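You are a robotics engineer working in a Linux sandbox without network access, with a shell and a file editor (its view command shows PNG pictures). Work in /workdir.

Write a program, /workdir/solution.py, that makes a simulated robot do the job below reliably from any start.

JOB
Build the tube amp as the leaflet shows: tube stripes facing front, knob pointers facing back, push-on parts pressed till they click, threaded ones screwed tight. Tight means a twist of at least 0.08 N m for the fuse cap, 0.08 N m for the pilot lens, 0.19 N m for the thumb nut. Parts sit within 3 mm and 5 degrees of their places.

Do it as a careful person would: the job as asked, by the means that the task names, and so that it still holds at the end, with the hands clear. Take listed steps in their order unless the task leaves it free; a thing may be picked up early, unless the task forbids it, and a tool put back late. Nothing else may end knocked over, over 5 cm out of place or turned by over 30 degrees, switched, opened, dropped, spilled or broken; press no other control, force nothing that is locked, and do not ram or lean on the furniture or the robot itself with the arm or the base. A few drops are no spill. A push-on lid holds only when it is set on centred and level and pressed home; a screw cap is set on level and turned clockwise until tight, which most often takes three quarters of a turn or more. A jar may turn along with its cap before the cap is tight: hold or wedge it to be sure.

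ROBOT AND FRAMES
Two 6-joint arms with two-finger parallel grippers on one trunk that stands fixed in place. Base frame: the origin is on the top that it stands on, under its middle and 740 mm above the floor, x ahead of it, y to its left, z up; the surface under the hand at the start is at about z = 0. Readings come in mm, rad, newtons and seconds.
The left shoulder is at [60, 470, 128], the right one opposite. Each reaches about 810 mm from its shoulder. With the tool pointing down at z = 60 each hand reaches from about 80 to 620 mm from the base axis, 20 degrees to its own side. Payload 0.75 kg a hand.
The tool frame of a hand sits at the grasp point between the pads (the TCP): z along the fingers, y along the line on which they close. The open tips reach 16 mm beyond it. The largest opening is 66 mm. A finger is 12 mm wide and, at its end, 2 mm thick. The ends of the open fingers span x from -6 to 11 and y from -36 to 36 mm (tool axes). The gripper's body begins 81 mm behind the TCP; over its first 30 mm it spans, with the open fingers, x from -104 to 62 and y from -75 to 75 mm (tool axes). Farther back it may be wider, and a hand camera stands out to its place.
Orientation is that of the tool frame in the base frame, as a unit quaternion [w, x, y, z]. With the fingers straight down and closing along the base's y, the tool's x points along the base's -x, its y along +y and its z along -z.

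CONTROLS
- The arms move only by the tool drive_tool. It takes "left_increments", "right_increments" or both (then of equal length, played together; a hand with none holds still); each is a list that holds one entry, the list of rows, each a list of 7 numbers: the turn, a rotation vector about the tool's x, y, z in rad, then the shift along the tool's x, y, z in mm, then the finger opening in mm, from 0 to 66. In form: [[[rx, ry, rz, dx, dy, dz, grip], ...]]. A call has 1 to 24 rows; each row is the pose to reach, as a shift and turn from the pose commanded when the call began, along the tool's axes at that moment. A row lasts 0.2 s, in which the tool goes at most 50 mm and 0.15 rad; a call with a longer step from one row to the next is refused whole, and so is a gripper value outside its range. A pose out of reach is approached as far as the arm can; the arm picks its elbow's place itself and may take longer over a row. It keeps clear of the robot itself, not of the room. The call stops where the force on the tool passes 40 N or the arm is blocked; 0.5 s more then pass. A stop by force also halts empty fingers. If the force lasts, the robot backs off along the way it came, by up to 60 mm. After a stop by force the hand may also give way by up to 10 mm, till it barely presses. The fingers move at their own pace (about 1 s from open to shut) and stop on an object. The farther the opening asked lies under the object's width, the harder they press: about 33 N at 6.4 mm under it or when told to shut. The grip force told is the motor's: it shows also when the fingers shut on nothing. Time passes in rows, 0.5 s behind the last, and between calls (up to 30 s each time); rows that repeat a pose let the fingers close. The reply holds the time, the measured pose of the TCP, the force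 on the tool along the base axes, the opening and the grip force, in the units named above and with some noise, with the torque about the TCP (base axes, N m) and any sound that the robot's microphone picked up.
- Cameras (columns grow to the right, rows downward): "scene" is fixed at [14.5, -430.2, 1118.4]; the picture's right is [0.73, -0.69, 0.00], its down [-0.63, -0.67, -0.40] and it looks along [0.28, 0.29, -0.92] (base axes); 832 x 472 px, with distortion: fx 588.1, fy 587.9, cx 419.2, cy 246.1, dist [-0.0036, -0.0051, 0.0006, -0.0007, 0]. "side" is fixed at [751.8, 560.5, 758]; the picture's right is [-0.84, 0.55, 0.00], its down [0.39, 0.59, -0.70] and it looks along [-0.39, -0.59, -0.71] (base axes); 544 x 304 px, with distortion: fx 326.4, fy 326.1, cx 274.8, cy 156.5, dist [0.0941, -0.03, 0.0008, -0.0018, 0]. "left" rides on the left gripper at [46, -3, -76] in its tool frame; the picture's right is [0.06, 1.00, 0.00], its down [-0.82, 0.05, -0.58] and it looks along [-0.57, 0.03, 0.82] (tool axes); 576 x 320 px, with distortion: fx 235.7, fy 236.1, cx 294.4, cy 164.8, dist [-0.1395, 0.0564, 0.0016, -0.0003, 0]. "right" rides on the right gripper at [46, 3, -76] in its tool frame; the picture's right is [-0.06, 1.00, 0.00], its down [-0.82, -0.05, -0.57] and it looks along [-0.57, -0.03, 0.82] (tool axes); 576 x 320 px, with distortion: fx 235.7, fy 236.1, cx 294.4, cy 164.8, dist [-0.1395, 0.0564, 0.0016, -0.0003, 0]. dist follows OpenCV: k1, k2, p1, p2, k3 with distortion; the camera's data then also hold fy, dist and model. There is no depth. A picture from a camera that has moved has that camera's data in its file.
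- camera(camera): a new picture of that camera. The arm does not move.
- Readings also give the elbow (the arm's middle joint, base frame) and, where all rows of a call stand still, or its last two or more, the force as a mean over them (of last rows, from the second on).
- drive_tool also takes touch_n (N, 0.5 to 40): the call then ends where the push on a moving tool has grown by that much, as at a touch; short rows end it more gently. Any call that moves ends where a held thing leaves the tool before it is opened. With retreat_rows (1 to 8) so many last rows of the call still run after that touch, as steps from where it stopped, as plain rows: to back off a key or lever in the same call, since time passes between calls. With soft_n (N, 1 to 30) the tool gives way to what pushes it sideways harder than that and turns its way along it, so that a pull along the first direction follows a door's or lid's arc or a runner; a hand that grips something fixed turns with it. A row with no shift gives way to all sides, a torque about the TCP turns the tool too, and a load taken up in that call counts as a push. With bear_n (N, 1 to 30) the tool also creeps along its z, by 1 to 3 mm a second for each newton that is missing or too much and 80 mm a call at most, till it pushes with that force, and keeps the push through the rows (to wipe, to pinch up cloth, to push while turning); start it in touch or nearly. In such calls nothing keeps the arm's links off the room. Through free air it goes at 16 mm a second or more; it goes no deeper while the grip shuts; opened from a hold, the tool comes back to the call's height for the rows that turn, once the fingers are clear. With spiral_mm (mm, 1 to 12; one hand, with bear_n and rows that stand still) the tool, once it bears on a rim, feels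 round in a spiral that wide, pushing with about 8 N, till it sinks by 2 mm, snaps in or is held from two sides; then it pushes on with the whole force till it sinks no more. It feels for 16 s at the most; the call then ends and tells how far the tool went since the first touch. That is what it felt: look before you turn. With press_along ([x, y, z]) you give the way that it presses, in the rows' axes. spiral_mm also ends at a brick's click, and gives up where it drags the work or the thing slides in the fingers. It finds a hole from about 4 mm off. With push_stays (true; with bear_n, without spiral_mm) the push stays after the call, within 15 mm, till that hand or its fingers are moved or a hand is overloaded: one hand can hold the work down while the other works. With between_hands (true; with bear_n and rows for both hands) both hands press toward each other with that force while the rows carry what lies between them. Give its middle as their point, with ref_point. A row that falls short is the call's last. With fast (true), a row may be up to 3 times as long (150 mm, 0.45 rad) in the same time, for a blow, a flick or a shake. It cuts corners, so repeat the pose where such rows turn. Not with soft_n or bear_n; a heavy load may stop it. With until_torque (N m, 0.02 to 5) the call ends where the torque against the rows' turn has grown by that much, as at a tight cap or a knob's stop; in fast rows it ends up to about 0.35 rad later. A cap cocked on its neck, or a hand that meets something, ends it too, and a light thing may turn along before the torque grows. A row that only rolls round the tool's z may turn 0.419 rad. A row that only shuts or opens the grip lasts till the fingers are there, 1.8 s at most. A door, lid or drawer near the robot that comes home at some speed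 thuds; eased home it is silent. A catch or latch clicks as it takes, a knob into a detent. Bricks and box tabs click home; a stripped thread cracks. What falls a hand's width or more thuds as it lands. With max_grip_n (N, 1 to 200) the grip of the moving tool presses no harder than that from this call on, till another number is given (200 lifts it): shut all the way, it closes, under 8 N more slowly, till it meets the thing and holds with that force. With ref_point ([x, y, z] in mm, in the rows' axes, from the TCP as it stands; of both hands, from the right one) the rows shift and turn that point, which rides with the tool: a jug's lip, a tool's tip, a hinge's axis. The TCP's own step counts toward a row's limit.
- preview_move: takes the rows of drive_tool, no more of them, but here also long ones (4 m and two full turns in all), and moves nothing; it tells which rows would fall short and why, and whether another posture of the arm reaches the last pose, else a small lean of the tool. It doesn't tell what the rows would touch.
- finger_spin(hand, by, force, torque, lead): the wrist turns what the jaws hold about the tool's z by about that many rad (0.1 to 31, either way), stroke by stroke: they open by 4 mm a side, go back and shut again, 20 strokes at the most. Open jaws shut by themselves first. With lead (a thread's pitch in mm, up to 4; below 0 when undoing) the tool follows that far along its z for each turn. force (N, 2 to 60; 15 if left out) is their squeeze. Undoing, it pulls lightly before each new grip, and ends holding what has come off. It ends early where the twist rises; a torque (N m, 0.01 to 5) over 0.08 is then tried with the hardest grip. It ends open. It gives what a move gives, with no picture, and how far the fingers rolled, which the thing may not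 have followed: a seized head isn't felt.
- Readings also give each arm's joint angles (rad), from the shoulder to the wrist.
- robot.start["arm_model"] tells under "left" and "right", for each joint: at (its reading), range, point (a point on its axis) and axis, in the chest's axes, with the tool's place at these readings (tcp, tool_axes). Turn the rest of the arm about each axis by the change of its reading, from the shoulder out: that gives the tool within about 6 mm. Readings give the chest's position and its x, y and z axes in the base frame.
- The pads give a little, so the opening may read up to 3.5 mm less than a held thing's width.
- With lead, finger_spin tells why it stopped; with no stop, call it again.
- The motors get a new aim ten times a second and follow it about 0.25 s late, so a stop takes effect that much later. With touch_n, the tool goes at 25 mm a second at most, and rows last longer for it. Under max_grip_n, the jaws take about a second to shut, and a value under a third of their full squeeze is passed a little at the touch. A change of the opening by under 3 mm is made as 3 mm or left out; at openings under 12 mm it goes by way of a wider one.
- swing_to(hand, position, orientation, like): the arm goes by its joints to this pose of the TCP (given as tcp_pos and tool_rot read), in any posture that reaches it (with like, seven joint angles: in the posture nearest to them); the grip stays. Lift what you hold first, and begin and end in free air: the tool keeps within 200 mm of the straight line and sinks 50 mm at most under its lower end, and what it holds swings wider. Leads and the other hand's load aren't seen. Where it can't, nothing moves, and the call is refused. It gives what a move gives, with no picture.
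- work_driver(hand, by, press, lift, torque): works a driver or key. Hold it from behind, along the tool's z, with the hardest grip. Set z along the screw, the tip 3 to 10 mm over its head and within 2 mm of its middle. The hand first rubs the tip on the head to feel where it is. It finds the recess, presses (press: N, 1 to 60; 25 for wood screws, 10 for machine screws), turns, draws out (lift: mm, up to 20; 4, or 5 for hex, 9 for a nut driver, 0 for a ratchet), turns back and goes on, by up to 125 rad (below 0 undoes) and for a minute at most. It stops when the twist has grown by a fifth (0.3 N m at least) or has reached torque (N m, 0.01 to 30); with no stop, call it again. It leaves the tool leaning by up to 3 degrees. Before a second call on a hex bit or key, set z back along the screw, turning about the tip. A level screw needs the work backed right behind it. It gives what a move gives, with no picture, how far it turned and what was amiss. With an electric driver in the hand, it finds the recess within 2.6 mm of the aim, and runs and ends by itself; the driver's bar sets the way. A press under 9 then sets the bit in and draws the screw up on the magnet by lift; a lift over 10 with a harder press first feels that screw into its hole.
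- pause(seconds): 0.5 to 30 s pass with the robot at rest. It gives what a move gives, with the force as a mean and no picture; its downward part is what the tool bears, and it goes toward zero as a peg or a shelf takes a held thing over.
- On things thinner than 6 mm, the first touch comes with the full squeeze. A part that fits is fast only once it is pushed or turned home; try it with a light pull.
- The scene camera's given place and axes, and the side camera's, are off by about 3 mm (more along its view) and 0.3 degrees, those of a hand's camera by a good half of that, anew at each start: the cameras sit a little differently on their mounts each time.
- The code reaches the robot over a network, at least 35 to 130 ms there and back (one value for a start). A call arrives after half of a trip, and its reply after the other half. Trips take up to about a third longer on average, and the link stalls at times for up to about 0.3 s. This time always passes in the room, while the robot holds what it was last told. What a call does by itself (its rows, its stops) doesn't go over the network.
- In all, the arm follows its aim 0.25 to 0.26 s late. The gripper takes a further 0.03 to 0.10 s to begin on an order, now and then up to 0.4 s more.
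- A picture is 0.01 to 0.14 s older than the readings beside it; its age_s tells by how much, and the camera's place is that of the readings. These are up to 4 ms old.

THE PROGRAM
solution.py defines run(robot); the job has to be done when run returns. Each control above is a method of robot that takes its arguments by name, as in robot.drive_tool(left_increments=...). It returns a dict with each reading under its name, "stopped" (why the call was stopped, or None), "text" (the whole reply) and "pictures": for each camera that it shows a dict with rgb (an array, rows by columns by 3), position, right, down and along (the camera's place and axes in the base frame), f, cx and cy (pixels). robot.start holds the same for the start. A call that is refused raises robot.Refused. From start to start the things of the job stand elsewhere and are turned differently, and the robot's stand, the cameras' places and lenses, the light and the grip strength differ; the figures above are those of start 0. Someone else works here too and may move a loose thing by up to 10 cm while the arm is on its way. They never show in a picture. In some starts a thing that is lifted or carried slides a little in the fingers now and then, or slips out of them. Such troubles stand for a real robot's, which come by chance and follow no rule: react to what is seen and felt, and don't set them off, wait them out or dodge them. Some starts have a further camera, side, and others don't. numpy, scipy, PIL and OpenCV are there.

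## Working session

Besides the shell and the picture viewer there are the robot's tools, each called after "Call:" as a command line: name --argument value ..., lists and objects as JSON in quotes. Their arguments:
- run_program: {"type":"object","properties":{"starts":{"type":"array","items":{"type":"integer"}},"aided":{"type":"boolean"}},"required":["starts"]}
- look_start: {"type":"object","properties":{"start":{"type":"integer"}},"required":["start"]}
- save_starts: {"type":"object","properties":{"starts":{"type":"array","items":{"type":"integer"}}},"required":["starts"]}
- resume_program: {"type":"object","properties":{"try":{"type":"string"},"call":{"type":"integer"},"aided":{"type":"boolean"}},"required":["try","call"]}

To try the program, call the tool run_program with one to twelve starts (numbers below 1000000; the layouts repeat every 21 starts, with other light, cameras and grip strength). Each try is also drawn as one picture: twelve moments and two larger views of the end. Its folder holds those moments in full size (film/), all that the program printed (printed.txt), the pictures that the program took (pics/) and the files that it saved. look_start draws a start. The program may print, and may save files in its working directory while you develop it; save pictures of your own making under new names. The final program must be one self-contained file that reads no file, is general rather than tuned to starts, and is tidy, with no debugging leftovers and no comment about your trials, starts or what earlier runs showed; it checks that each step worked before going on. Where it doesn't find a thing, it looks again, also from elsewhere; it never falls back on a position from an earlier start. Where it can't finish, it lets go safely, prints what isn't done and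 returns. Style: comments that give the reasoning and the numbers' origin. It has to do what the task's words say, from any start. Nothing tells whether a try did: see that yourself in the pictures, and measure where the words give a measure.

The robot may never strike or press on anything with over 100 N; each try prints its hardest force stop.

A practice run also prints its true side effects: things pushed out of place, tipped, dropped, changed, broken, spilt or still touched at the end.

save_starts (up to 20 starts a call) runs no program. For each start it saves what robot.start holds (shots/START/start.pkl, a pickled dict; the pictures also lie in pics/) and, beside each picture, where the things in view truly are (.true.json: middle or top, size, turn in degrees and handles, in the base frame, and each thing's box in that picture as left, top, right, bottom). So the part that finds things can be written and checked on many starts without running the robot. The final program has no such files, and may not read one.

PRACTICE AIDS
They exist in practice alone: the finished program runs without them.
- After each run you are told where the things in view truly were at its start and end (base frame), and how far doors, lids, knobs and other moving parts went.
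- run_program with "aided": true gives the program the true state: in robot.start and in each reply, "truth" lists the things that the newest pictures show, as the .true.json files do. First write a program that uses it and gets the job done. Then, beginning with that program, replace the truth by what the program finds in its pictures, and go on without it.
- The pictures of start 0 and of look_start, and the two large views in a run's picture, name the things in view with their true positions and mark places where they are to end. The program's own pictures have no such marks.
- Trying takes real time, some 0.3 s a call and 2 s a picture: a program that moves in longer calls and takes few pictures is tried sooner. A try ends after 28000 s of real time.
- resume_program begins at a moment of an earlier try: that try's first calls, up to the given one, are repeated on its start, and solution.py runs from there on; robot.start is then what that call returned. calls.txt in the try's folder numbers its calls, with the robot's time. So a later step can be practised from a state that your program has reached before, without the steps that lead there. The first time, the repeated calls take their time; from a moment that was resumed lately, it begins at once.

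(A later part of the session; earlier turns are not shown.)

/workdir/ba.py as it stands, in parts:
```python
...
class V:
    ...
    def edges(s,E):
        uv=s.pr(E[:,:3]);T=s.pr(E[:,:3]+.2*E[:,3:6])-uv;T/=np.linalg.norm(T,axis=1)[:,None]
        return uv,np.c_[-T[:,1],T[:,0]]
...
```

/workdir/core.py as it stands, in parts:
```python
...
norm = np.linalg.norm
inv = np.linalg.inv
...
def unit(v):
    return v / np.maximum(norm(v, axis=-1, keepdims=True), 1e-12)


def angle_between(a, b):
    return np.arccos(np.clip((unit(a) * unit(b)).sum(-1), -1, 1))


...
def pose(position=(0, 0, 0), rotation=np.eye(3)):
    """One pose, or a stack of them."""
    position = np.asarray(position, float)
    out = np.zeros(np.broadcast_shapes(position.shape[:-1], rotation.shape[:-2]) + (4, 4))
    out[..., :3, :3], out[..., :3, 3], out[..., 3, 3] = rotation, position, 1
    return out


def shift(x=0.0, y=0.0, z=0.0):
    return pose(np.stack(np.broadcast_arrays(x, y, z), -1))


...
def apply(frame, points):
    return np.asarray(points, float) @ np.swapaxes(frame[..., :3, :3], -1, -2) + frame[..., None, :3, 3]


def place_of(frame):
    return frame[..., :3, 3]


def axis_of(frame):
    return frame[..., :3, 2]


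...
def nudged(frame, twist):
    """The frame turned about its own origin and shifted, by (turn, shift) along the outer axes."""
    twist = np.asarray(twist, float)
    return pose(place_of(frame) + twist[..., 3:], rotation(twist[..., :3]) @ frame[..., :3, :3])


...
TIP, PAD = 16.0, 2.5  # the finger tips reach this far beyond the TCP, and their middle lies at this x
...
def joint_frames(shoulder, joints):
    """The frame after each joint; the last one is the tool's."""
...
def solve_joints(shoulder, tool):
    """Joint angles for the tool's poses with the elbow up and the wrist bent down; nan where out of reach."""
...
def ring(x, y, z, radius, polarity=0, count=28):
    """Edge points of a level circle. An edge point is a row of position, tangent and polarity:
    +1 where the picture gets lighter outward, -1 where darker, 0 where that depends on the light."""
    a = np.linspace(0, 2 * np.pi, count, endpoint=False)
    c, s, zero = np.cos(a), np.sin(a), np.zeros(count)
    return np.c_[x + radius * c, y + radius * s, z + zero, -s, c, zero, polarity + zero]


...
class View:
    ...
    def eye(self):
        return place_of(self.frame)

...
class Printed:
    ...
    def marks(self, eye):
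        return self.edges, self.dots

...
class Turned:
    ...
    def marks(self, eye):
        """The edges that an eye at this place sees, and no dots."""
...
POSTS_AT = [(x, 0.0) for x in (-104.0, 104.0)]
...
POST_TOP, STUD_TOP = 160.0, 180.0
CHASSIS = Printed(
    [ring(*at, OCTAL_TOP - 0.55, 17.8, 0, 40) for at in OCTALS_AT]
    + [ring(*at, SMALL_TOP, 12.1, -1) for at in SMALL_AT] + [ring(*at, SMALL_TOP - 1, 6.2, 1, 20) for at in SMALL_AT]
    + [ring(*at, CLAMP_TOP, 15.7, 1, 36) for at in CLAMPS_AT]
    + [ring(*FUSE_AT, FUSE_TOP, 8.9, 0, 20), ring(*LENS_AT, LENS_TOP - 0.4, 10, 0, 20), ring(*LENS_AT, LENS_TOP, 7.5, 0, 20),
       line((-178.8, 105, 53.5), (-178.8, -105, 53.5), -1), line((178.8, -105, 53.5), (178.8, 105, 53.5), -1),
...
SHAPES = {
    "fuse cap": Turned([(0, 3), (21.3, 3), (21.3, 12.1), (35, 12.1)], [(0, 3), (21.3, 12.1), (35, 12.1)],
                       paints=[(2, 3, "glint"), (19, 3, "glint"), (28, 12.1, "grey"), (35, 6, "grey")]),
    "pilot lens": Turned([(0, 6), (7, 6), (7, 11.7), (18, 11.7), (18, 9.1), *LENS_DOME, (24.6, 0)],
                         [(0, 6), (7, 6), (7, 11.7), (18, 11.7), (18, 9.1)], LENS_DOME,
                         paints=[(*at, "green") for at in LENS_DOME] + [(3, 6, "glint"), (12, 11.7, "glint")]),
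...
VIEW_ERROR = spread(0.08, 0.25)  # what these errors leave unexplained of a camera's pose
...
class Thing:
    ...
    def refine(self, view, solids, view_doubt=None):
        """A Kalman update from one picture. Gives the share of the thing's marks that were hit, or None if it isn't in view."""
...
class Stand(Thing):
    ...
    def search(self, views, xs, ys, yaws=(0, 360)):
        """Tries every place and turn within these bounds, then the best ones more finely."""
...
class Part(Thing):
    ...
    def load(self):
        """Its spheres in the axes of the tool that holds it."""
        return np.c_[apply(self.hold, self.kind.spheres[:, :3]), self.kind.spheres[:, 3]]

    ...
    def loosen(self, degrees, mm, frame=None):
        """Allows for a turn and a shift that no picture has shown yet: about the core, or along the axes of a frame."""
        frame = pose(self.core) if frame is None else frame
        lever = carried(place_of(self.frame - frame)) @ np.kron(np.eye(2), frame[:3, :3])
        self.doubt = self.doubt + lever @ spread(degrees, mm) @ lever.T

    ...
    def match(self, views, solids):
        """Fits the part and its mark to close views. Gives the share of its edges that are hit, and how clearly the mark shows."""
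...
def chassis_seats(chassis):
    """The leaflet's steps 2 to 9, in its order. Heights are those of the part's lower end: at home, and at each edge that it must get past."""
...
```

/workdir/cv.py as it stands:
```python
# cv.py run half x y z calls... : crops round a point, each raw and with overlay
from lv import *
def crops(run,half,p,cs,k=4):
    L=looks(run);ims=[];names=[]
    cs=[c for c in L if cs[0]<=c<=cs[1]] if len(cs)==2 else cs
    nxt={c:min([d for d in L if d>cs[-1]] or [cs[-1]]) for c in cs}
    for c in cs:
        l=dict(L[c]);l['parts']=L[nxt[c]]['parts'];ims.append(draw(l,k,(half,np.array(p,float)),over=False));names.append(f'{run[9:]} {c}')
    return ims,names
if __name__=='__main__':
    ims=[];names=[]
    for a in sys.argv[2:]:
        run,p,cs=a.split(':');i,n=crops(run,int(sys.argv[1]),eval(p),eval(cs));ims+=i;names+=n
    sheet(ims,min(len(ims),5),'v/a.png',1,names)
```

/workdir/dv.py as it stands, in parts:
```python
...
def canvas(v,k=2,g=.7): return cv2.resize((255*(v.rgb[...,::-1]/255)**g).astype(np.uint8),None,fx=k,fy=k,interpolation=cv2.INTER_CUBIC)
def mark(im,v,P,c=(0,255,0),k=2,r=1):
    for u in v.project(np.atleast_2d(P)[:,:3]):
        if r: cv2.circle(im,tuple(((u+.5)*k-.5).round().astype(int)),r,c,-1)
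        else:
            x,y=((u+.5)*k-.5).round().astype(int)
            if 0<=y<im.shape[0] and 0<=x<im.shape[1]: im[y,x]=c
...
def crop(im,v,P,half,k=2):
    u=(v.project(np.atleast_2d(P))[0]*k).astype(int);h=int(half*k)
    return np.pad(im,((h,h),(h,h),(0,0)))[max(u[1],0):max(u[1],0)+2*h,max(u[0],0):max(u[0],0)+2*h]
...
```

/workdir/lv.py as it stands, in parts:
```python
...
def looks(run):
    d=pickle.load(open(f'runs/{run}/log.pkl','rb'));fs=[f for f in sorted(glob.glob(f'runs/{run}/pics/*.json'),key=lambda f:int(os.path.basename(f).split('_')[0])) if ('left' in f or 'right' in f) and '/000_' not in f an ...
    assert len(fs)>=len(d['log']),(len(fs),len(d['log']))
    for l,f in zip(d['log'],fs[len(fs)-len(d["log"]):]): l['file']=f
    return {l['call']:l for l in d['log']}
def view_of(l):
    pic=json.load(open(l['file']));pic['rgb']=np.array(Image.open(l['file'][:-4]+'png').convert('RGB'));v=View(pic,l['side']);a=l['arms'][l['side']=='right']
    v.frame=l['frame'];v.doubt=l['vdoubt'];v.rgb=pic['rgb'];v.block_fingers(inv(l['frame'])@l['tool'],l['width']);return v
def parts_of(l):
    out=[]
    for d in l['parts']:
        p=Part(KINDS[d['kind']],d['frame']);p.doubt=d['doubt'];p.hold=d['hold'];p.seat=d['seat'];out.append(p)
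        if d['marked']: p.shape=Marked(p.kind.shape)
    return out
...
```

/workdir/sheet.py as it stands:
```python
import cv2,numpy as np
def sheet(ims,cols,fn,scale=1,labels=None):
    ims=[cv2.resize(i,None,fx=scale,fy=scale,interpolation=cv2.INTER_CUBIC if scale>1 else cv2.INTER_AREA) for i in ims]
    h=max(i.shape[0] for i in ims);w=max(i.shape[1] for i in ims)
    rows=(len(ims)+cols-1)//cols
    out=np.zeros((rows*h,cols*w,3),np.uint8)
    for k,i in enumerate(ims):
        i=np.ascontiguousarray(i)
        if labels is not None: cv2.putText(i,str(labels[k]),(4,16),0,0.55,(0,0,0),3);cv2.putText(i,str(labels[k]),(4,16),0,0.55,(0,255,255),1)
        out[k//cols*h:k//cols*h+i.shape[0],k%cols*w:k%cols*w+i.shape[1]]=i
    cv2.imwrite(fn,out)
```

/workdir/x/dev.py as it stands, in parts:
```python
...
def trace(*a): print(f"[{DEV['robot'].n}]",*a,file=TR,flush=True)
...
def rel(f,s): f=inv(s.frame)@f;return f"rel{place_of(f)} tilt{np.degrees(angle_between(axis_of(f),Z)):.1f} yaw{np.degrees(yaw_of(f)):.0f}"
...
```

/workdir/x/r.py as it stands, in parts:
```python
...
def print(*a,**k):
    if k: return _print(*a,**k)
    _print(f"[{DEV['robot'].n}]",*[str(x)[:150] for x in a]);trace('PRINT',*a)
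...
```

View /workdir/v/a.png

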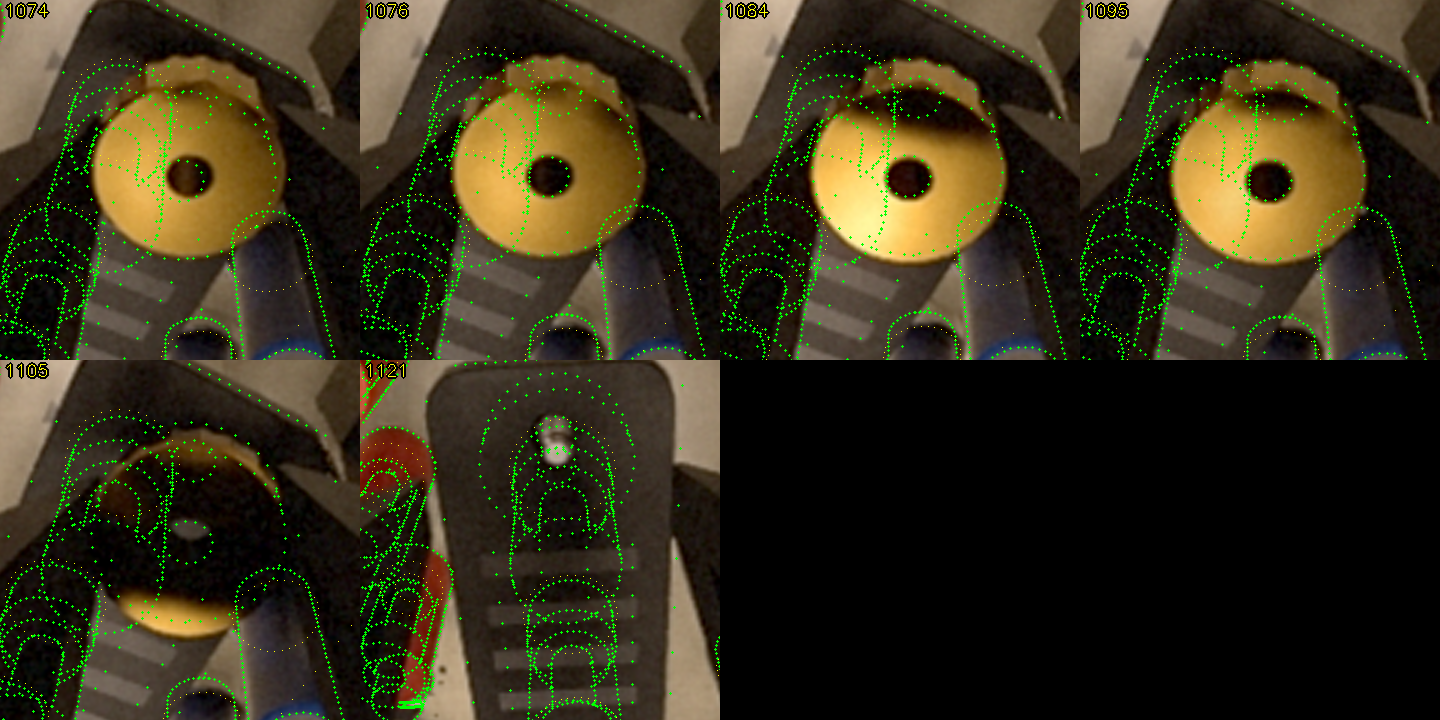

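```bash
cd /workdir && cat > t82.py <<'EOF'
from lv import *
run=sys.argv[1];L=looks(run);ims=[];cs=[int(a) for a in sys.argv[2:]]
for c in cs:
    l=L[c];v=view_of(l);k=2;im=canvas(v,k);f=l['stands'][0][0]
    for at in POSTS_AT:
        mark(im,v,apply(f,ring(*at,STUD_TOP,3,0,20)[:,:3]),(255,0,0),k,r=0)
    mark(im,v,apply(f@shift(z=160),SHAPES['guard'].edges[:,:3]),(0,255,0),k,r=0)
    mark(im,v,apply(f,CHASSIS.edges[:,:3]),(0,255,255),k,r=0)
    ims.append(im)
    print(c,l['tracked'],np.sqrt(np.diag(l['vdoubt']))[3:],np.sqrt(np.diag(l['stands'][0][1]))[3:])
sheet(ims,2 if len(cs)>1 else 1,'v/a.png',.7 if len(cs)>1 else 1.2,[str(c) for c in cs])
EOF
python3 t82.py 039_start171 1058 1074 1121 1134
```

```text
1058 True [0.34 0.34 0.26] [0.34 0.33 0.  ]
1074 False [0.34 0.34 0.28] [0.34 0.33 0.  ]
1121 False [0.34 0.34 0.28] [0.34 0.33 0.  ]
1134 True [0.34 0.33 0.31] [0.3  0.29 0.  ]
```

View /workdir/v/a.png

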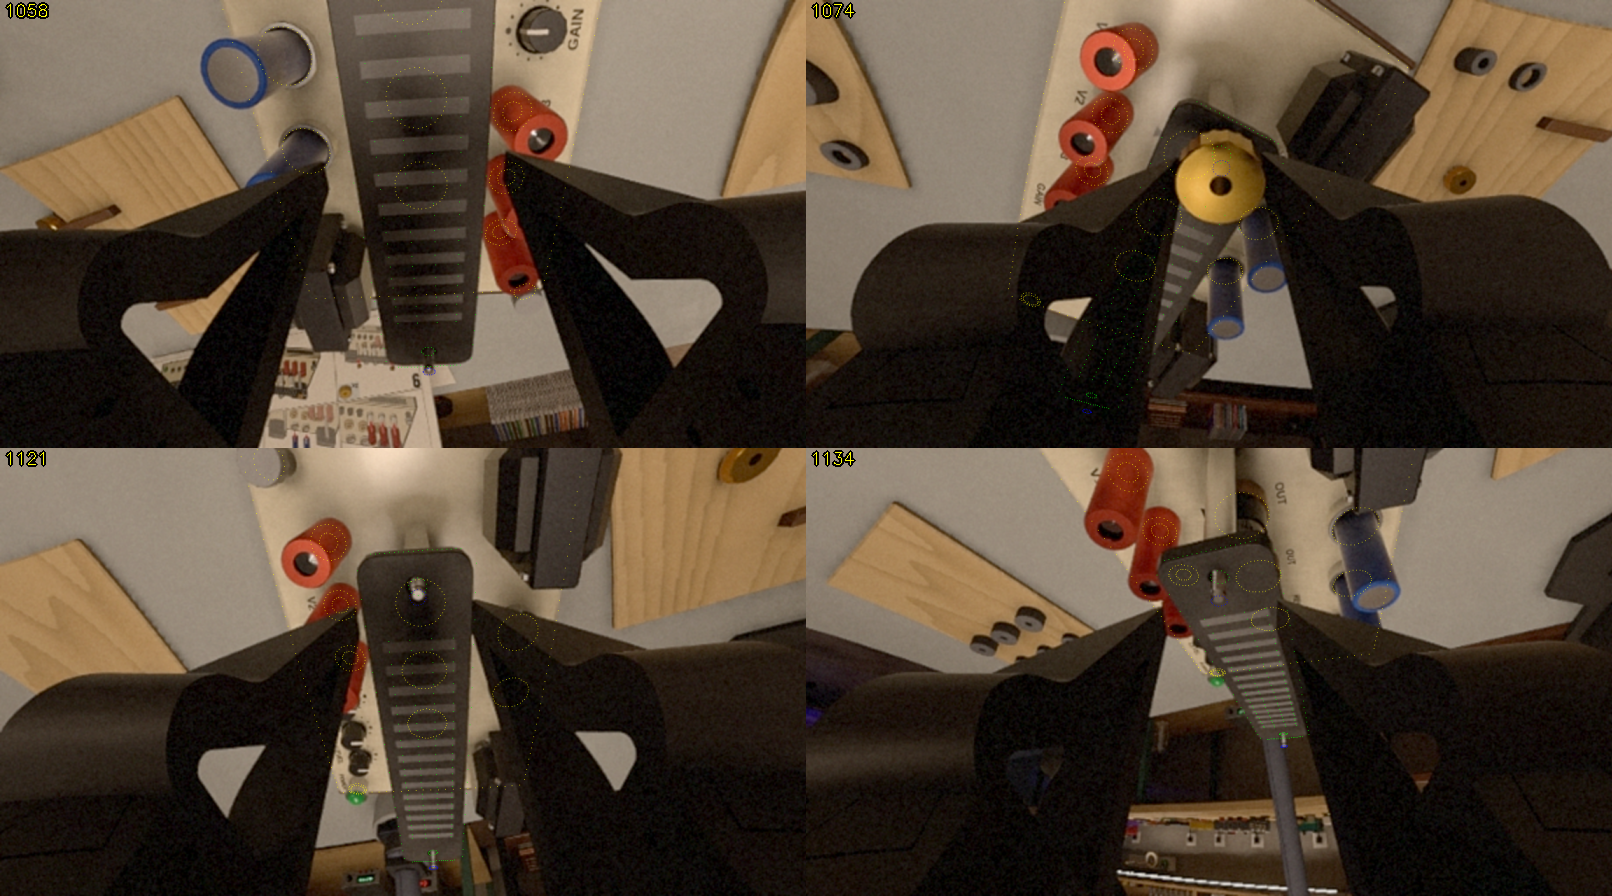

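```bash
cd /workdir && cat > t83.py <<'EOF'
from lv import *
run=sys.argv[1];L=looks(run);ims=[];cs=[int(a) for a in sys.argv[2:]];keys=sorted(L)
for c in cs:
    l=L[c];v=view_of(l);k=5;im=canvas(v,k);f=l['stands'][0][0]
    for at in POSTS_AT:
        mark(im,v,apply(f,ring(*at,STUD_TOP,3,0,20)[:,:3]),(255,0,0),k,r=1)
    nx=L[keys[keys.index(c)+1]]
    for p in parts_of(nx):
        if p.hold is not None:
            fr=l['tool']@p.hold;e,_=p.shape.marks(apply(inv(fr),[v.eye])[0]);mark(im,v,apply(fr,e[:,:3]),(0,255,0),k,r=1)
            print(c,'hold',place_of(p.hold),axis_of(p.hold)*100,'rel',place_of(inv(f)@fr))
    ims.append(crop(im,v,apply(f,[(-104,0,185)])[0],42,k))
sheet(ims,min(len(cs),4),'v/a.png',1,[str(c) for c in cs])
EOF
python3 t83.py 039_start171 1067 1074 1076 1084 1095 1105 1121 1134
```

```text
1067 hold [ 1.95  0.   20.39] [   0.01   -0.   -100.  ] rel [-112.37  380.38   27.81]
1074 hold [ 2.74  0.62 20.4 ] [ -1.35   0.01 -99.99] rel [-107.32   -2.9   187.5 ]
1076 hold [ 3.1   0.89 20.12] [ -2.19   0.08 -99.98] rel [-103.12   -1.99  183.09]
1084 hold [ 3.25  1.01 18.56] [ -1.72   0.01 -99.99] rel [-103.04   -1.67  182.54]
1095 hold [ 3.49  1.09 17.5 ] [ -2.27  -0.02 -99.97] rel [-102.83   -2.63  181.97]Traceback (most recent call last):
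  File "/workdir/t83.py", line 13, in <module>
    sheet(ims,min(len(cs),4),'v/a.png',1,[str(c) for c in cs])
    ~~~~~^^^^^^^^^^^^^^^^^^^^^^^^^^^^^^^^^^^^^^^^^^^^^^^^^^^^^
  File "/workdir/sheet.py", line 3, in sheet
    ims=[cv2.resize(i,None,fx=scale,fy=scale,interpolation=cv2.INTER_CUBIC if scale>1 else cv2.INTER_AREA) for i in ims]
         ~~~~~~~~~~^^^^^^^^^^^^^^^^^^^^^^^^^^^^^^^^^^^^^^^^^^^^^^^^^^^^^^^^^^^^^^^^^^^^^^^^^^^^^^^^^^^^^^^
cv2.error: OpenCV(4.12.0) /io/opencv/modules/imgproc/src/resize.cpp:4208: error: (-215:Assertion failed) !ssize.empty() in function 'resize'
```

View /workdir/v/a.png

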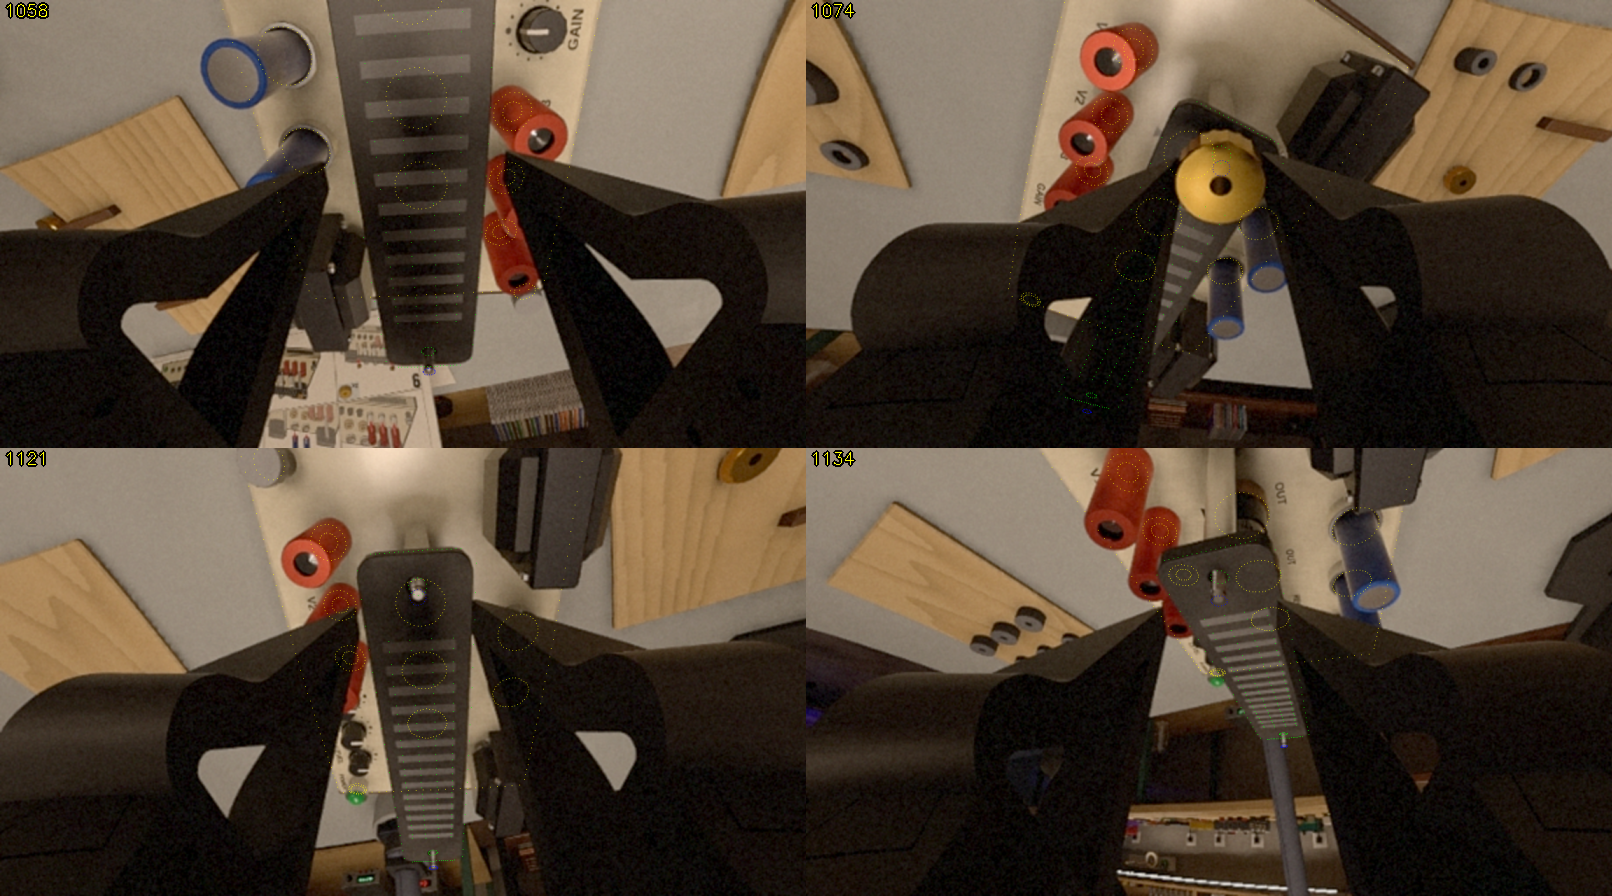

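```bash
cd /workdir && python3 t83.py 039_start171 1074 1076 1084 1095 1105 1121 1134 >/dev/null; cp v/a.png v/b.png; python3 cv.py 40 "039_start171:279,-511,10:1059,1068"
```

```text
(no output)
```

View /workdir/v/b.png

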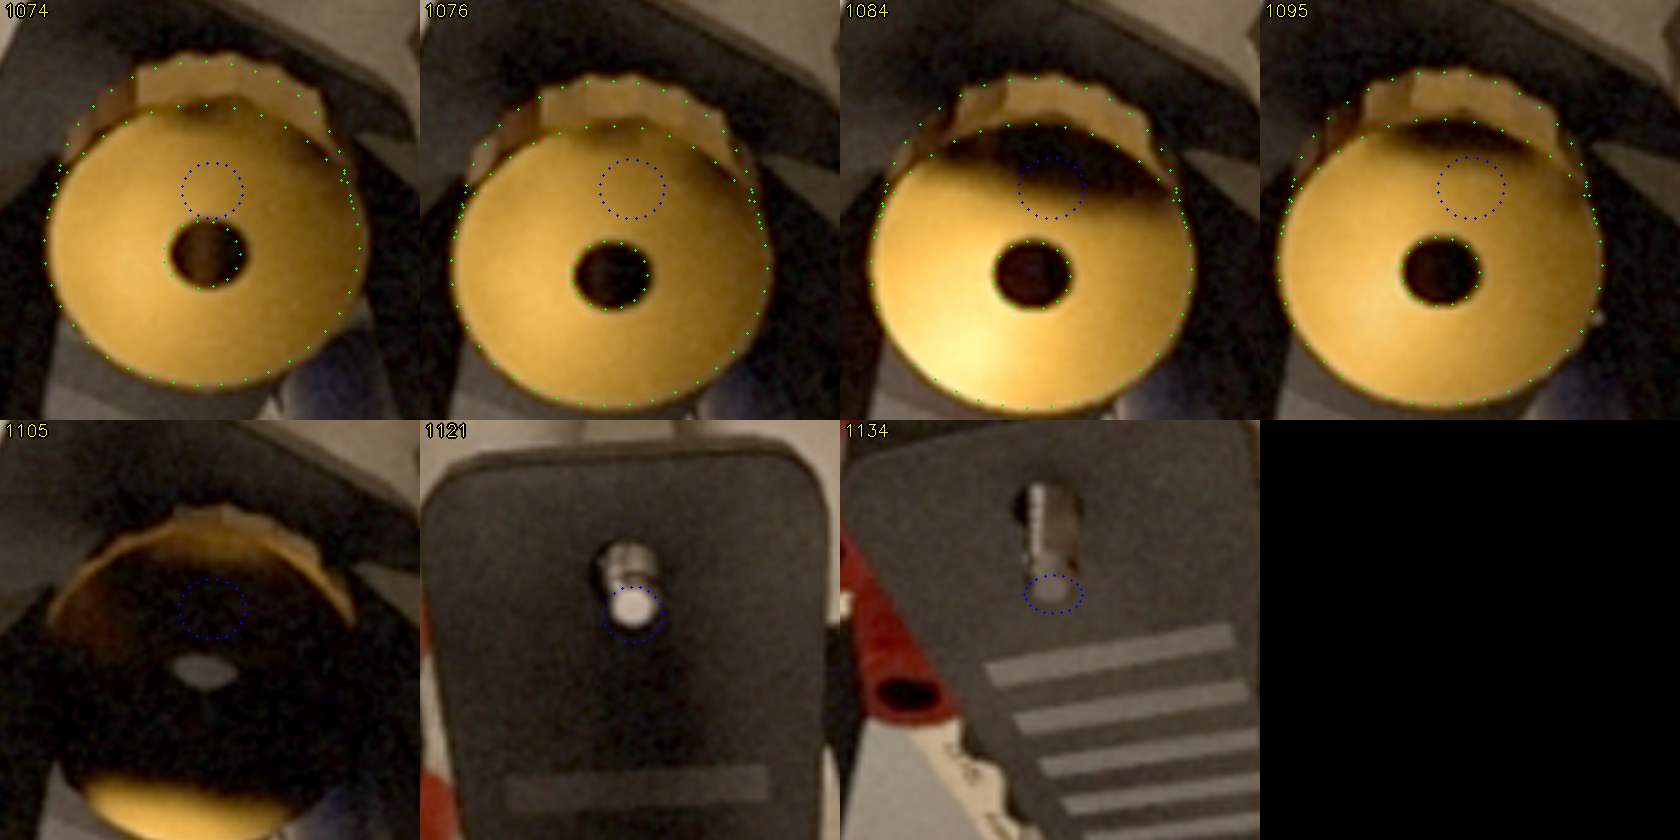

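View /workdir/v/a.png

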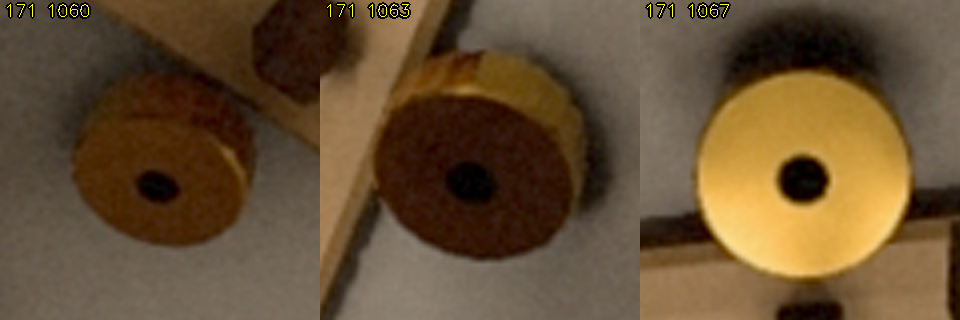

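```bash
cd /workdir && cat > t84.py <<'EOF'
# offsets of the held part from its seat, call by call
import sys,pickle
from core import *
np.set_printoptions(precision=1,suppress=True,linewidth=220)
run,a,b=sys.argv[1],int(sys.argv[2]),int(sys.argv[3]);at=np.array(eval(sys.argv[4]))
d=pickle.load(open(f'runs/{run}/log.pkl','rb'));L=d['log']
def tool(l,h,r):
    e=l['arms'][h=='right']['errors'];sh=np.add(d['start']['chest position'],d['start']['arm_model'][h]['point'][1]);w,*x=r[h+'_tool_rot']
    q=solve_joints(sh,pose(r[h+'_tcp_pos'],Rotation.from_quat([*x,w]).as_matrix()));return pose(sh)@nudged(np.eye(4),e[6:12])@pose(-sh)@joint_frames(sh,q+e[:6])[-1],q
for m in d['mot']:
    if a<=m['n']<=b:
        l=[l for l in L if l['call']>m['n']][0];l0=[l for l in L if l['call']<=m['n']][-1];H=[p['hold'] for p in l['parts'] if p['hold'] is not None] or [p['hold'] for p in l0['parts'] if p['hold'] is not None]
        if not H: continue
        T,q=tool(l,m['h'],m['r']);f=inv(l['stands'][0][0])@T@H[0]
        print(m['n'],m['tag'].split('>')[-2:],place_of(f)-at,'tilt',round(np.degrees(angle_between(axis_of(f),Z)),1),'q',np.round(q*1000),np.array(m['r'][m['h']+'_ft_force']))
EOF
python3 t84.py 039_start171 1073 1112 "(-104,0,180)"
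```

```text
1073 ['set_in', 'travel'] [-3.3 -1.2  7.9] tilt 0.9 q [  842.   366.  1132.   -56.  1666. -2677.] [11.7 11.5  5.8]
1075 ['lower', 'settle'] [ 0.8 -0.   3.2] tilt 0.4 q [  846.   350.  1173.   -45.  1638. -2679.] [10.9 12.   5.2]
1077 ['lower', 'settle'] [-0.   0.9  4.1] tilt 0.3 q [  846.   350.  1171.   -49.  1643. -2679.] [-8.5 -9.  -6.9]
1078 ['lower', 'move_to'] [ 0.6 -0.8 -0.6] tilt 0.5 q [  849.   351.  1185.   -49.  1624. -2671.] [ 3.4  4.  11.6]
1079 ['lower', 'sink'] [ 0.6 -0.9 -0.5] tilt 0.4 q [  847.   352.  1182.   -45.  1627. -2675.] [-6.9 -6.9  5.4]
1080 ['sink', 'feel_for_hole'] [ 0.9  1.1 -1.4] tilt 0.7 q [  846.   341.  1203.   -46.  1613. -2683.] [2.6 3.6 6.9]
1081 ['set_in', 'relax'] [ 1.2  1.7 -1.4] tilt 0.4 q [  846.   342.  1201.   -45.  1618. -2682.] [2.3 3.1 4.1]
1082 ['set_in', 'move_to'] [2.2 4.4 4.8] tilt 0.3 q [  844.   342.  1181.   -44.  1650. -2678.] [ -8.8 -10.1  -6.6]
1083 ['lower', 'settle'] [0.4 0.4 1.3] tilt 0.4 q [  846.   360.  1166.   -46.  1649. -2675.] [ -9.4 -10.   -6.5]
1085 ['lower', 'settle'] [-2.4  0.4  0.7] tilt 0.4 q [  845.   359.  1174.   -55.  1636. -2682.] [ 9.2 12.4  4.7]
1086 ['lower', 'settle'] [ 0.6 -0.9  1. ] tilt 0.3 q [  852.   357.  1175.   -53.  1635. -2673.] [10.3 11.9  3.3]
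1087 ['lower', 'settle'] [0.2 0.7 2.6] tilt 0.4 q [  846.   355.  1174.   -47.  1642. -2675.] [ 3.1  5.1 -1.7]
1088 ['lower', 'move_to'] [ 0.1 -0.2 -0. ] tilt 0.8 q [  849.   341.  1203.   -51.  1606. -2677.] [10.6 10.8  7.1]
1089 ['lower', 'sink'] [ 0.1 -0.3  0.1] tilt 0.3 q [  847.   350.  1190.   -47.  1620. -2673.] [-8.5 -9.1  3.9]
1090 ['sink', 'feel_for_hole'] [ 1.   3.  -0.2] tilt 0.4 q [  844.   335.  1212.   -45.  1611. -2679.] [ 1.8  1.4 20.1]
1091 ['set_in', 'relax'] [ 0.7  2.4 -0.2] tilt 0.6 q [  844.   336.  1212.   -45.  1608. -2671.] [ 1.2  0.2 11.2]
1092 ['set_in', 'move_to'] [ 1.   1.9 -0.2] tilt 0.4 q [  845.   339.  1207.   -45.  1613. -2670.] [ -9.6 -11.3  -5.5]
1093 ['lower', 'settle'] [-0.2 -0.5 -0.5] tilt 0.4 q [  850.   360.  1177.   -54.  1634. -2669.] [-7.7 -9.6 -1.7]
1094 ['lower', 'settle'] [ 0.5 -0.9  1.1] tilt 0.3 q [  849.   359.  1172.   -49.  1638. -2679.] [-4.6 -3.8 -6.7]
1096 ['lower', 'settle'] [-0.5 -0.6  1.3] tilt 0.3 q [  844.   359.  1176.   -42.  1634. -2680.] [ 9.6 10.9  4.1]
1097 ['lower', 'move_to'] [-0.3 -0.3  0.4] tilt 0.5 q [  846.   349.  1193.   -47.  1618. -2675.] [ 9.1 10.2 10.8]
1098 ['lower', 'sink'] [-0.2 -0.2  0.4] tilt 0.9 q [  849.   343.  1202.   -52.  1608. -2679.] [ 5.8  5.6 21.7]
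1099 ['sink', 'feel_for_hole'] [-1.5 -1.1 -1. ] tilt 1.0 q [  851.   372.  1163.   -59.  1645. -2658.] [ -2.4 -10.6   2.8]
1100 ['set_in', 'relax'] [ 5.1 -3.7 -2. ] tilt 1.4 q [  865.   378.  1157.   -55.  1656. -2653.] [ -8.7 -10.   -5.6]
1101 ['set_in', 'move_to'] [ 5.5 -4.8  1.7] tilt 1.5 q [  864.   385.  1134.   -50.  1676. -2654.] [ -9.9 -11.   -6.3]
1102 ['lower', 'settle'] [ 4.2 -4.  -4.7] tilt 1.0 q [  854.   373.  1174.   -37.  1636. -2678.] [ 9.8 14.9  3.8]
1103 ['lower', 'settle'] [-3.3  2.3  1.3] tilt 0.4 q [  840.   358.  1176.   -50.  1640. -2679.] [ 6.9  7.9 -1.2]
1104 ['lower', 'settle'] [-0.8  1.   3.3] tilt 0.3 q [  846.   350.  1181.   -50.  1633. -2671.] [11.1 11.7  4.4]
1106 ['lower', 'settle'] [-0.6 -0.3  3.5] tilt 0.5 q [  847.   350.  1182.   -49.  1628. -2675.] [8.7 9.8 4.3]
1107 ['lower', 'settle'] [ 1.6 -1.3 -0.8] tilt 0.4 q [  850.   352.  1193.   -44.  1618. -2678.] [4.2 2.9 7.5]
1108 ['lower', 'settle'] [-0.2 -0.4 -0.5] tilt 0.4 q [  848.   351.  1194.   -48.  1617. -2676.] [-7.1 -7.4 -5.2]
1109 ['lower', 'move_to'] [-1.2 -0.8 -1.1] tilt 1.0 q [  847.   345.  1205.   -51.  1601. -2672.] [ 7.5  9.3 17.8]
1110 ['lower', 'sink'] [-1.1 -0.7 -1.2] tilt 1.2 q [  849.   343.  1208.   -55.  1598. -2678.] [ 7.2  6.2 20.8]
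1111 ['sink', 'feel_for_hole'] [ -7.4  -1.6 -13.3] tilt 0.7 q [  834.   384.  1185.   -47.  1613. -2701.] [-3.5 -3.8 -2.6]
1112 ['lower', 'sink'] [ -5.8  -1.2 -13.6] tilt 1.0 q [  841.   357.  1228.   -56.  1569. -2678.] [15.1 11.9  7.3]
```

```bash
cd /workdir && cat > t85.py <<'EOF'
# free fit of the held part in each look
from lv import *
run=sys.argv[1];L=looks(run);cs=[int(a) for a in sys.argv[2:]]
for c in cs:
    l=L[c];v=view_of(l)
    for p in parts_of(l):
        if p.hold is not None:
            p.frame=l['tool']@p.hold;h0=p.hold
            for i in range(4):
                p.doubt=np.zeros((6,6));p.loosen((1,8,1),(2,1,2),l['tool']@shift(PAD,0,8));s=p.refine(v,[],VIEW_ERROR)
            h=inv(l['tool'])@p.frame;print(c,p.kind.name,'was',place_of(h0),np.degrees(axis_of(h0)[:2]),'free',place_of(h),np.degrees(axis_of(h)[:2]),round(s,2))
EOF
python3 t85.py 039_start171 1074 1076 1084 1095 1105; grep -h "feel_for_hole\|SEAT " runs/03[89]*/trace.txt | awk '/ SEAT /{s=$4" "$5} /feel_for_hole/{n[s]++} END{for(k in n) print k,n[k]}'; grep -h "SET_IN rel" runs/03[89]*/trace.txt | python3 -c "
import sys,re,numpy as np
R=np.array([[float(x) for x in re.search(r'rel\[([^\]]*)\]',l).group(1).split()] for l in sys.stdin]);d=np.hypot(R[:,0],R[:,1]);print(len(d),np.sort(d)[-15:].round(1))"
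```

```text
1074 thumb nut was [ 1.95  0.   20.39] [ 0. -0.] free [ 4.16  1.23 18.09] [-1.85  0.21] 0.92
1076 thumb nut was [ 2.74  0.62 20.4 ] [-0.77  0.01] free [ 4.24  1.19 18.09] [-2.24  0.5 ] 0.9
1084 thumb nut was [ 3.1   0.89 20.12] [-1.25  0.05] free [ 3.91  1.29 17.04] [-0.73 -0.47] 0.94
1095 thumb nut was [ 3.25  1.01 18.56] [-0.98  0.01] free [ 4.08  1.28 16.49] [-1.8  -0.31] 1.0
1105 thumb nut was [ 3.49  1.09 17.5 ] [-1.3  -0.01] free [ 1.57  1.56 14.88] [10.49 -0.62] 0.7
rectifier  5
capacitor  8
small tube 3
shield  27
guard  2
thumb nut 15
fuse cap 3
knob  22
pilot lens 7
337 [2.1 2.1 2.1 2.2 2.4 2.4 2.5 2.5 2.6 2.7 2.7 3.  5.8 8.6 9.4]
```

```bash
cd /workdir && grep "SET_IN rel" runs/03[89]*/trace.txt | python3 -c "
import sys,re,numpy as np
for l in sys.stdin:
    r=[float(x) for x in re.search(r'rel\[([^\]]*)\]',l).group(1).split()]
    if np.hypot(r[0],r[1])>2.55: print(l.strip()[5:])"; for f in runs/03[89]*/trace.txt; do awk -v f=${f:5:12} '/ SEAT /{s=$4" "$5} /feel_for_hole/{match($0,/spiral_mm.: [0-9]/);r=substr($0,RSTART+12,1);match($0,/touch: \[[^]]*\]/);print f,$1,s,"r"r,substr($0,RSTART+7,RLENGTH-7),(index($0,"stopped")?substr($0,index($0,"hand): ")+7,22):"-")}' $f; done | grep -v "shield\|capac" | sort -k3,3 -s | cut -c5-
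```

```text
038_start163/trace.txt:[1016] SET_IN rel[-0.3  2.7  3.9] tilt0.6 yaw89
039_start170/trace.txt:[706] SET_IN rel[ 0.1 -3.   2. ] tilt0.8 yaw-102
039_start170/trace.txt:[746] SET_IN rel[6.9 6.4 3.1] tilt1.8 yaw-60
039_start171/trace.txt:[1023] SET_IN rel[0.4 2.7 4. ] tilt1.2 yaw-0
039_start171/trace.txt:[1112] SET_IN rel[-5.7 -0.8  1. ] tilt0.8 yaw-50
039_start172/trace.txt:[1061] SET_IN rel[-2.4  1.1  4.4] tilt1.2 yaw-110
039_start177/trace.txt:[873] SET_IN rel[-7.3  4.6 -0.1] tilt2.9 yaw1
start168 [148] fuse cap r2 [-0.4, -0.3, 0.0] -
start168 [156] fuse cap r2 [-0.4, -0.2, -0.1] -
start168 [163] fuse cap r3 [-0.8, 0.4, -1.4] -
start162 [1062] guard  r2 [0.1, 0.5, -0.1] -
start168 [931] guard  r2 [3.3, 0.6, -20.1] it sank and bears agai
start154 [489] knob  r2 [-2.8, -1.2, -10.3] it sank and bears agai
start154 [529] knob  r2 [-1.8, -0.9, -9.9] it sank and bears agai
start158 [385] knob  r2 [-0.1, -0.9, -10.7] it sank and bears agai
start158 [426] knob  r2 [0.0, -1.9, -11.3] it sank and bears agai
start162 [507] knob  r2 [2.1, 1.2, -9.8] it sank and bears agai
start165 [328] knob  r2 [-1.6, -1.4, -9.9] it sank and bears agai
start165 [390] knob  r2 [-1.2, -1.9, -11.1] it sank and bears agai
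start166 [349] knob  r2 [-1.0, -0.4, -10.2] it sank and bears agai
start166 [377] knob  r2 [0.0, -0.8, -9.3] it sank and bears agai
start169 [380] knob  r2 [-0.9, 1.6, -11.3] it sank and bears agai
start170 [340] knob  r2 [0.0, -0.2, -0.1] -
start171 [456] knob  r2 [-0.1, -1.0, -9.8] it sank and bears agai
start171 [504] knob  r2 [-1.6, -1.8, -11.0] it sank and bears agai
start172 [371] knob  r2 [1.9, 2.4, -10.1] it sank and bears agai
start173 [286] knob  r2 [0.5, -0.5, -9.0] it sank and bears agai
start173 [316] knob  r2 [0.4, -1.4, -9.8] it sank and bears agai
start173 [351] knob  r2 [-0.2, -0.9, -0.2] -
start174 [368] knob  r2 [-0.1, -0.7, 0.0] -
start174 [378] knob  r2 [0.1, -0.1, -0.1] -
start174 [388] knob  r3 [1.0, 2.7, -10.0] it sank and bears agai
start177 [397] knob  r2 [0.7, -1.2, -9.8] it sank and bears agai
start177 [477] knob  r2 [0.2, -1.0, -9.2] it sank and bears agai
start151 [351] pilot lens r2 [-0.5, -4.8, -0.6] -
start151 [362] pilot lens r2 [-2.5, -5.2, 0.1] -
start151 [372] pilot lens r3 [-1.1, -9.7, 1.0] -
start151 [383] pilot lens r4 [-2.2, -9.8, -0.3] -
start158 [303] pilot lens r2 [0.4, -0.6, -2.6] -
start171 [310] pilot lens r2 [0.9, -1.0, -2.6] it sank and bears agai
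start174 [261] pilot lens r2 [-0.5, 0.0, -0.8] -
start171 [1023] rectifier  r3 [-0.1, -0.9, -0.6] the force on the tool 
start174 [882] rectifier  r2 [0.0, 0.0, 0.0] -
start174 [901] rectifier  r3 [-0.9, 1.0, -0.1] -
start174 [912] rectifier  r4 [-7.5, 4.3, -13.9] it sank and bears agai
start177 [873] rectifier  r3 [5.2, -1.4, -7.5] it sank and bears agai
start155 [569] small tube r2 [0.0, -0.1, -0.9] it sank and bears agai
start162 [611] small tube r2 [0.1, -0.4, -1.2] it sank and bears agai
start171 [538] small tube r2 [0.5, 0.1, -4.5] it sank and bears agai
start158 [1261] thumb nut r2 [-1.2, -1.4, -6.3] it sank and bears agai
start163 [1015] thumb nut r2 [-0.7, 2.6, -6.5] it sank and bears agai
start165 [1116] thumb nut r2 [-1.3, -2.2, -6.4] it sank and bears agai
start166 [993] thumb nut r2 [-1.3, 1.6, -6.7] it sank and bears agai
start170 [1208] thumb nut r2 [-0.4, -1.1, 0.0] -
start170 [1217] thumb nut r2 [-1.2, -2.0, 0.1] -
start171 [1080] thumb nut r2 [-1.2, -1.8, -0.8] -
start171 [1090] thumb nut r2 [-1.7, -3.0, -0.5] -
start171 [1099] thumb nut r3 [1.5, 1.0, -1.6] -
start171 [1111] thumb nut r4 [6.8, -0.9, -11.9] it sank and bears agai
start172 [1060] thumb nut r2 [0.8, 3.3, -6.8] it sank and bears agai
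start173 [902] thumb nut r2 [1.0, -1.7, -6.5] it sank and bears agai
start173 [1027] thumb nut r2 [1.7, -1.0, -6.5] it sank and bears agai
start174 [1009] thumb nut r2 [1.3, 1.9, -6.1] it sank and bears agai
start177 [1189] thumb nut r2 [-1.0, -1.9, -6.5] it sank and bears agai
```

```bash
cd /workdir && cat > t86.py <<'EOF'
# after set_in: estimated offset of the part from its seat, in level tool axes
import sys,pickle,glob,re
from core import *
np.set_printoptions(precision=1,suppress=True,linewidth=220)
S=chassis_seats(None);out={}
for run in sorted(glob.glob('runs/03[89]_*')):
    d=pickle.load(open(f'{run}/log.pkl','rb'));L=d['log'];M={m['n']:m for m in d['mot']}
    def tool(l,h,r):
        e=l['arms'][h=='right']['errors'];sh=np.add(d['start']['chest position'],d['start']['arm_model'][h]['point'][1]);w,*x=r[h+'_tool_rot']
        q=solve_joints(sh,pose(r[h+'_tcp_pos'],Rotation.from_quat([*x,w]).as_matrix()));return pose(sh)@nudged(np.eye(4),e[6:12])@pose(-sh)@joint_frames(sh,q+e[:6])[-1]
    seat=None;prev=''
    for line in open(f'{run}/trace.txt'):
        m=re.match(r'\[(\d+)\] SEAT (\d+)',line)
        if m: seat=int(m.group(2));sp=0
        if 'feel_for_hole' in line: sp+=1
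        m=re.match(r'\[(\d+)\] SET_IN rel\[([^\]]*)\]',line)
        if m:
            n=int(m.group(1));rel=np.array(m.group(2).split(),float);mm=M[n];l=[l for l in L if l['call']<=n][-1];T=inv(l['stands'][0][0])@tool(l,mm['h'],mm['r'])
            if norm(place_of(T)[:2]-place_of(S[seat].spot)[:2])<70:
                y=unit(T[:3,1]*[1,1,0]);x=np.cross(y,-Z);cam=(T@np.r_[46,0,-76,1])[:3]-place_of(S[seat].spot)
                if x@cam<0: x,y=-x,-y
                out.setdefault(S[seat].kind.name,[]).append((rel@x,rel@y,sp,np.degrees(angle_between(axis_of(T),-Z)),l['tracked']))
for k,v in out.items():
    v=np.array(v);v=v[np.hypot(v[:,0],v[:,1])<5];print(k,len(v),'mean',v[:,:2].mean(0),'sd',v[:,:2].std(0),'| after spirals',(v[:,2]>0).sum(),v[v[:,2]>0,:2].mean(0) if (v[:,2]>0).any() else '')
    if k in sys.argv[1:]: print(v.T)
EOF
python3 t86.py "thumb nut" knob
```

```text
fuse cap 16 mean [-0.3 -0.3] sd [0.4 0.9] | after spirals 0 
pilot lens 15 mean [0.  0.4] sd [0.7 1. ] | after spirals 3 [-0.3  1.4]
knob 46 mean [-0.2  0.1] sd [0.6 0.7] | after spirals 20 [-0.3  0.1]
[[-1.5 -0.9 -1.  -0.1  0.4 -0.2  0.3 -0.9  0.4 -0.8  0.4 -0.1  0.1 -0.8  0.4 -0.3 -0.1 -0.2  0.   0.4  0.2  0.1  0.4 -0.1 -0.  -1.3  0.3 -0.5  0.7  0.6  0.5 -0.2 -0.3  0.4 -1.4 -0.8 -1.3  0.5  0.8 -1.  -0.6 -1.3 -0.4
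  -0.8 -0.4 -0.4]
 [-0.1 -0.3  0.2  0.3  1.  -0.1  0.9  1.3 -0.  -0.2 -0.7 -0.3 -1.4  0.   0.5  0.1  0.3  0.2  1.1  0.1 -0.7  0.1  0.9  0.9  0.8 -1.3  0.8  0.4  0.4  0.  -0.4  0.2  1.2  1.2 -1.  -1.  -0.3  1.   0.9  0.2 -0.5 -1.6  0.3
   0.4  0.1  0.2]
 [ 1.   1.   0.   0.   0.   0.   1.   1.   0.   0.   0.   0.   1.   0.   0.   0.   1.   0.   1.   0.   1.   1.   0.   0.   0.   1.   0.   0.   1.   0.   0.   0.   1.   1.   1.   0.   0.   1.   1.   1.   0.   3.   0.
   1.   0.   1. ]
 [ 0.3  0.5  1.   0.6  2.1  2.1 15.9  2.9  3.5  0.1  1.1  0.9  1.   0.7  0.9  1.7  1.3  0.8  1.2  1.   1.2  0.3  1.7  0.9  2.   0.3  1.5  0.6  0.1  0.9  0.8  0.5  0.5  0.4  1.1  0.8  1.   0.6  0.4  1.1  0.3  1.2  1.1
   0.5  0.5  1.5]
 [ 1.   1.   0.   1.   1.   1.   1.   1.   1.   1.   1.   1.   1.   1.   1.   1.   1.   1.   1.   1.   1.   1.   1.   1.   1.   1.   1.   1.   1.   1.   1.   1.   1.   1.   1.   1.   1.   1.   1.   1.   1.   1.   1.
   1.   1.   1. ]]
small tube 45 mean [-0.5 -0. ] sd [0.5 0.4] | after spirals 3 [-1.2  0.1]
shield 45 mean [-0.2  0. ] sd [0.6 0.6] | after spirals 19 [-0.1 -0. ]
capacitor 30 mean [-0.4  0.2] sd [0.7 0.5] | after spirals 6 [-0.3  0.5]
power tube 30 mean [-0.2  0.1] sd [0.6 0.6] | after spirals 0 
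rectifier 15 mean [-0.3 -0.1] sd [0.6 0.9] | after spirals 2 [-0.8 -1.6]
guard 15 mean [ 0.  -0.1] sd [0.8 0.3] | after spirals 2 [ 1.1 -0.1]
thumb nut 29 mean [-0.1 -0.3] sd [1.1 1. ] | after spirals 10 [-0.5 -0.1]
[[-0.  -1.2  0.2  0.6  1.1 -1.4  0.2 -0.1  0.6 -2.6 -0.2 -0.2  0.9  0.   0.3  0.6  0.3 -0.9 -0.9  1.8  1.2 -2.4  0.6 -0.3  1.8 -1.2  0.5 -0.7 -1.5]
 [ 0.2 -1.  -0.5  1.8  0.2  0.4 -1.3 -1.8  0.1 -0.9  0.2  1.5 -2.3 -0.6  0.3 -1.1 -1.2 -1.8 -1.2  1.8 -0.3 -1.1 -0.1  0.8 -0.3 -1.3 -0.1  0.   0.6]
 [ 0.   0.   0.   0.   0.   1.   0.   0.   0.   1.   0.   1.   1.   0.   0.   0.   0.   0.   0.   2.   0.   1.   0.   1.   1.   1.   0.   0.   1. ]
 [31.1  2.9 17.3  1.4 31.5  0.5 16.8 18.6  0.2 52.8 31.3  1.4  1.4 16.5  0.3 15.   0.6  0.2 30.7  1.1  2.2 17.5  1.6 17.5 28.6 31.6  1.1 29.6  0.4]
 [ 0.   1.   0.   0.   0.   1.   0.   0.   0.   0.   0.   0.   0.   1.   0.   0.   0.   1.   0.   1.   1.   0.   1.   0.   1.   0.   0.   0.   1. ]]
```

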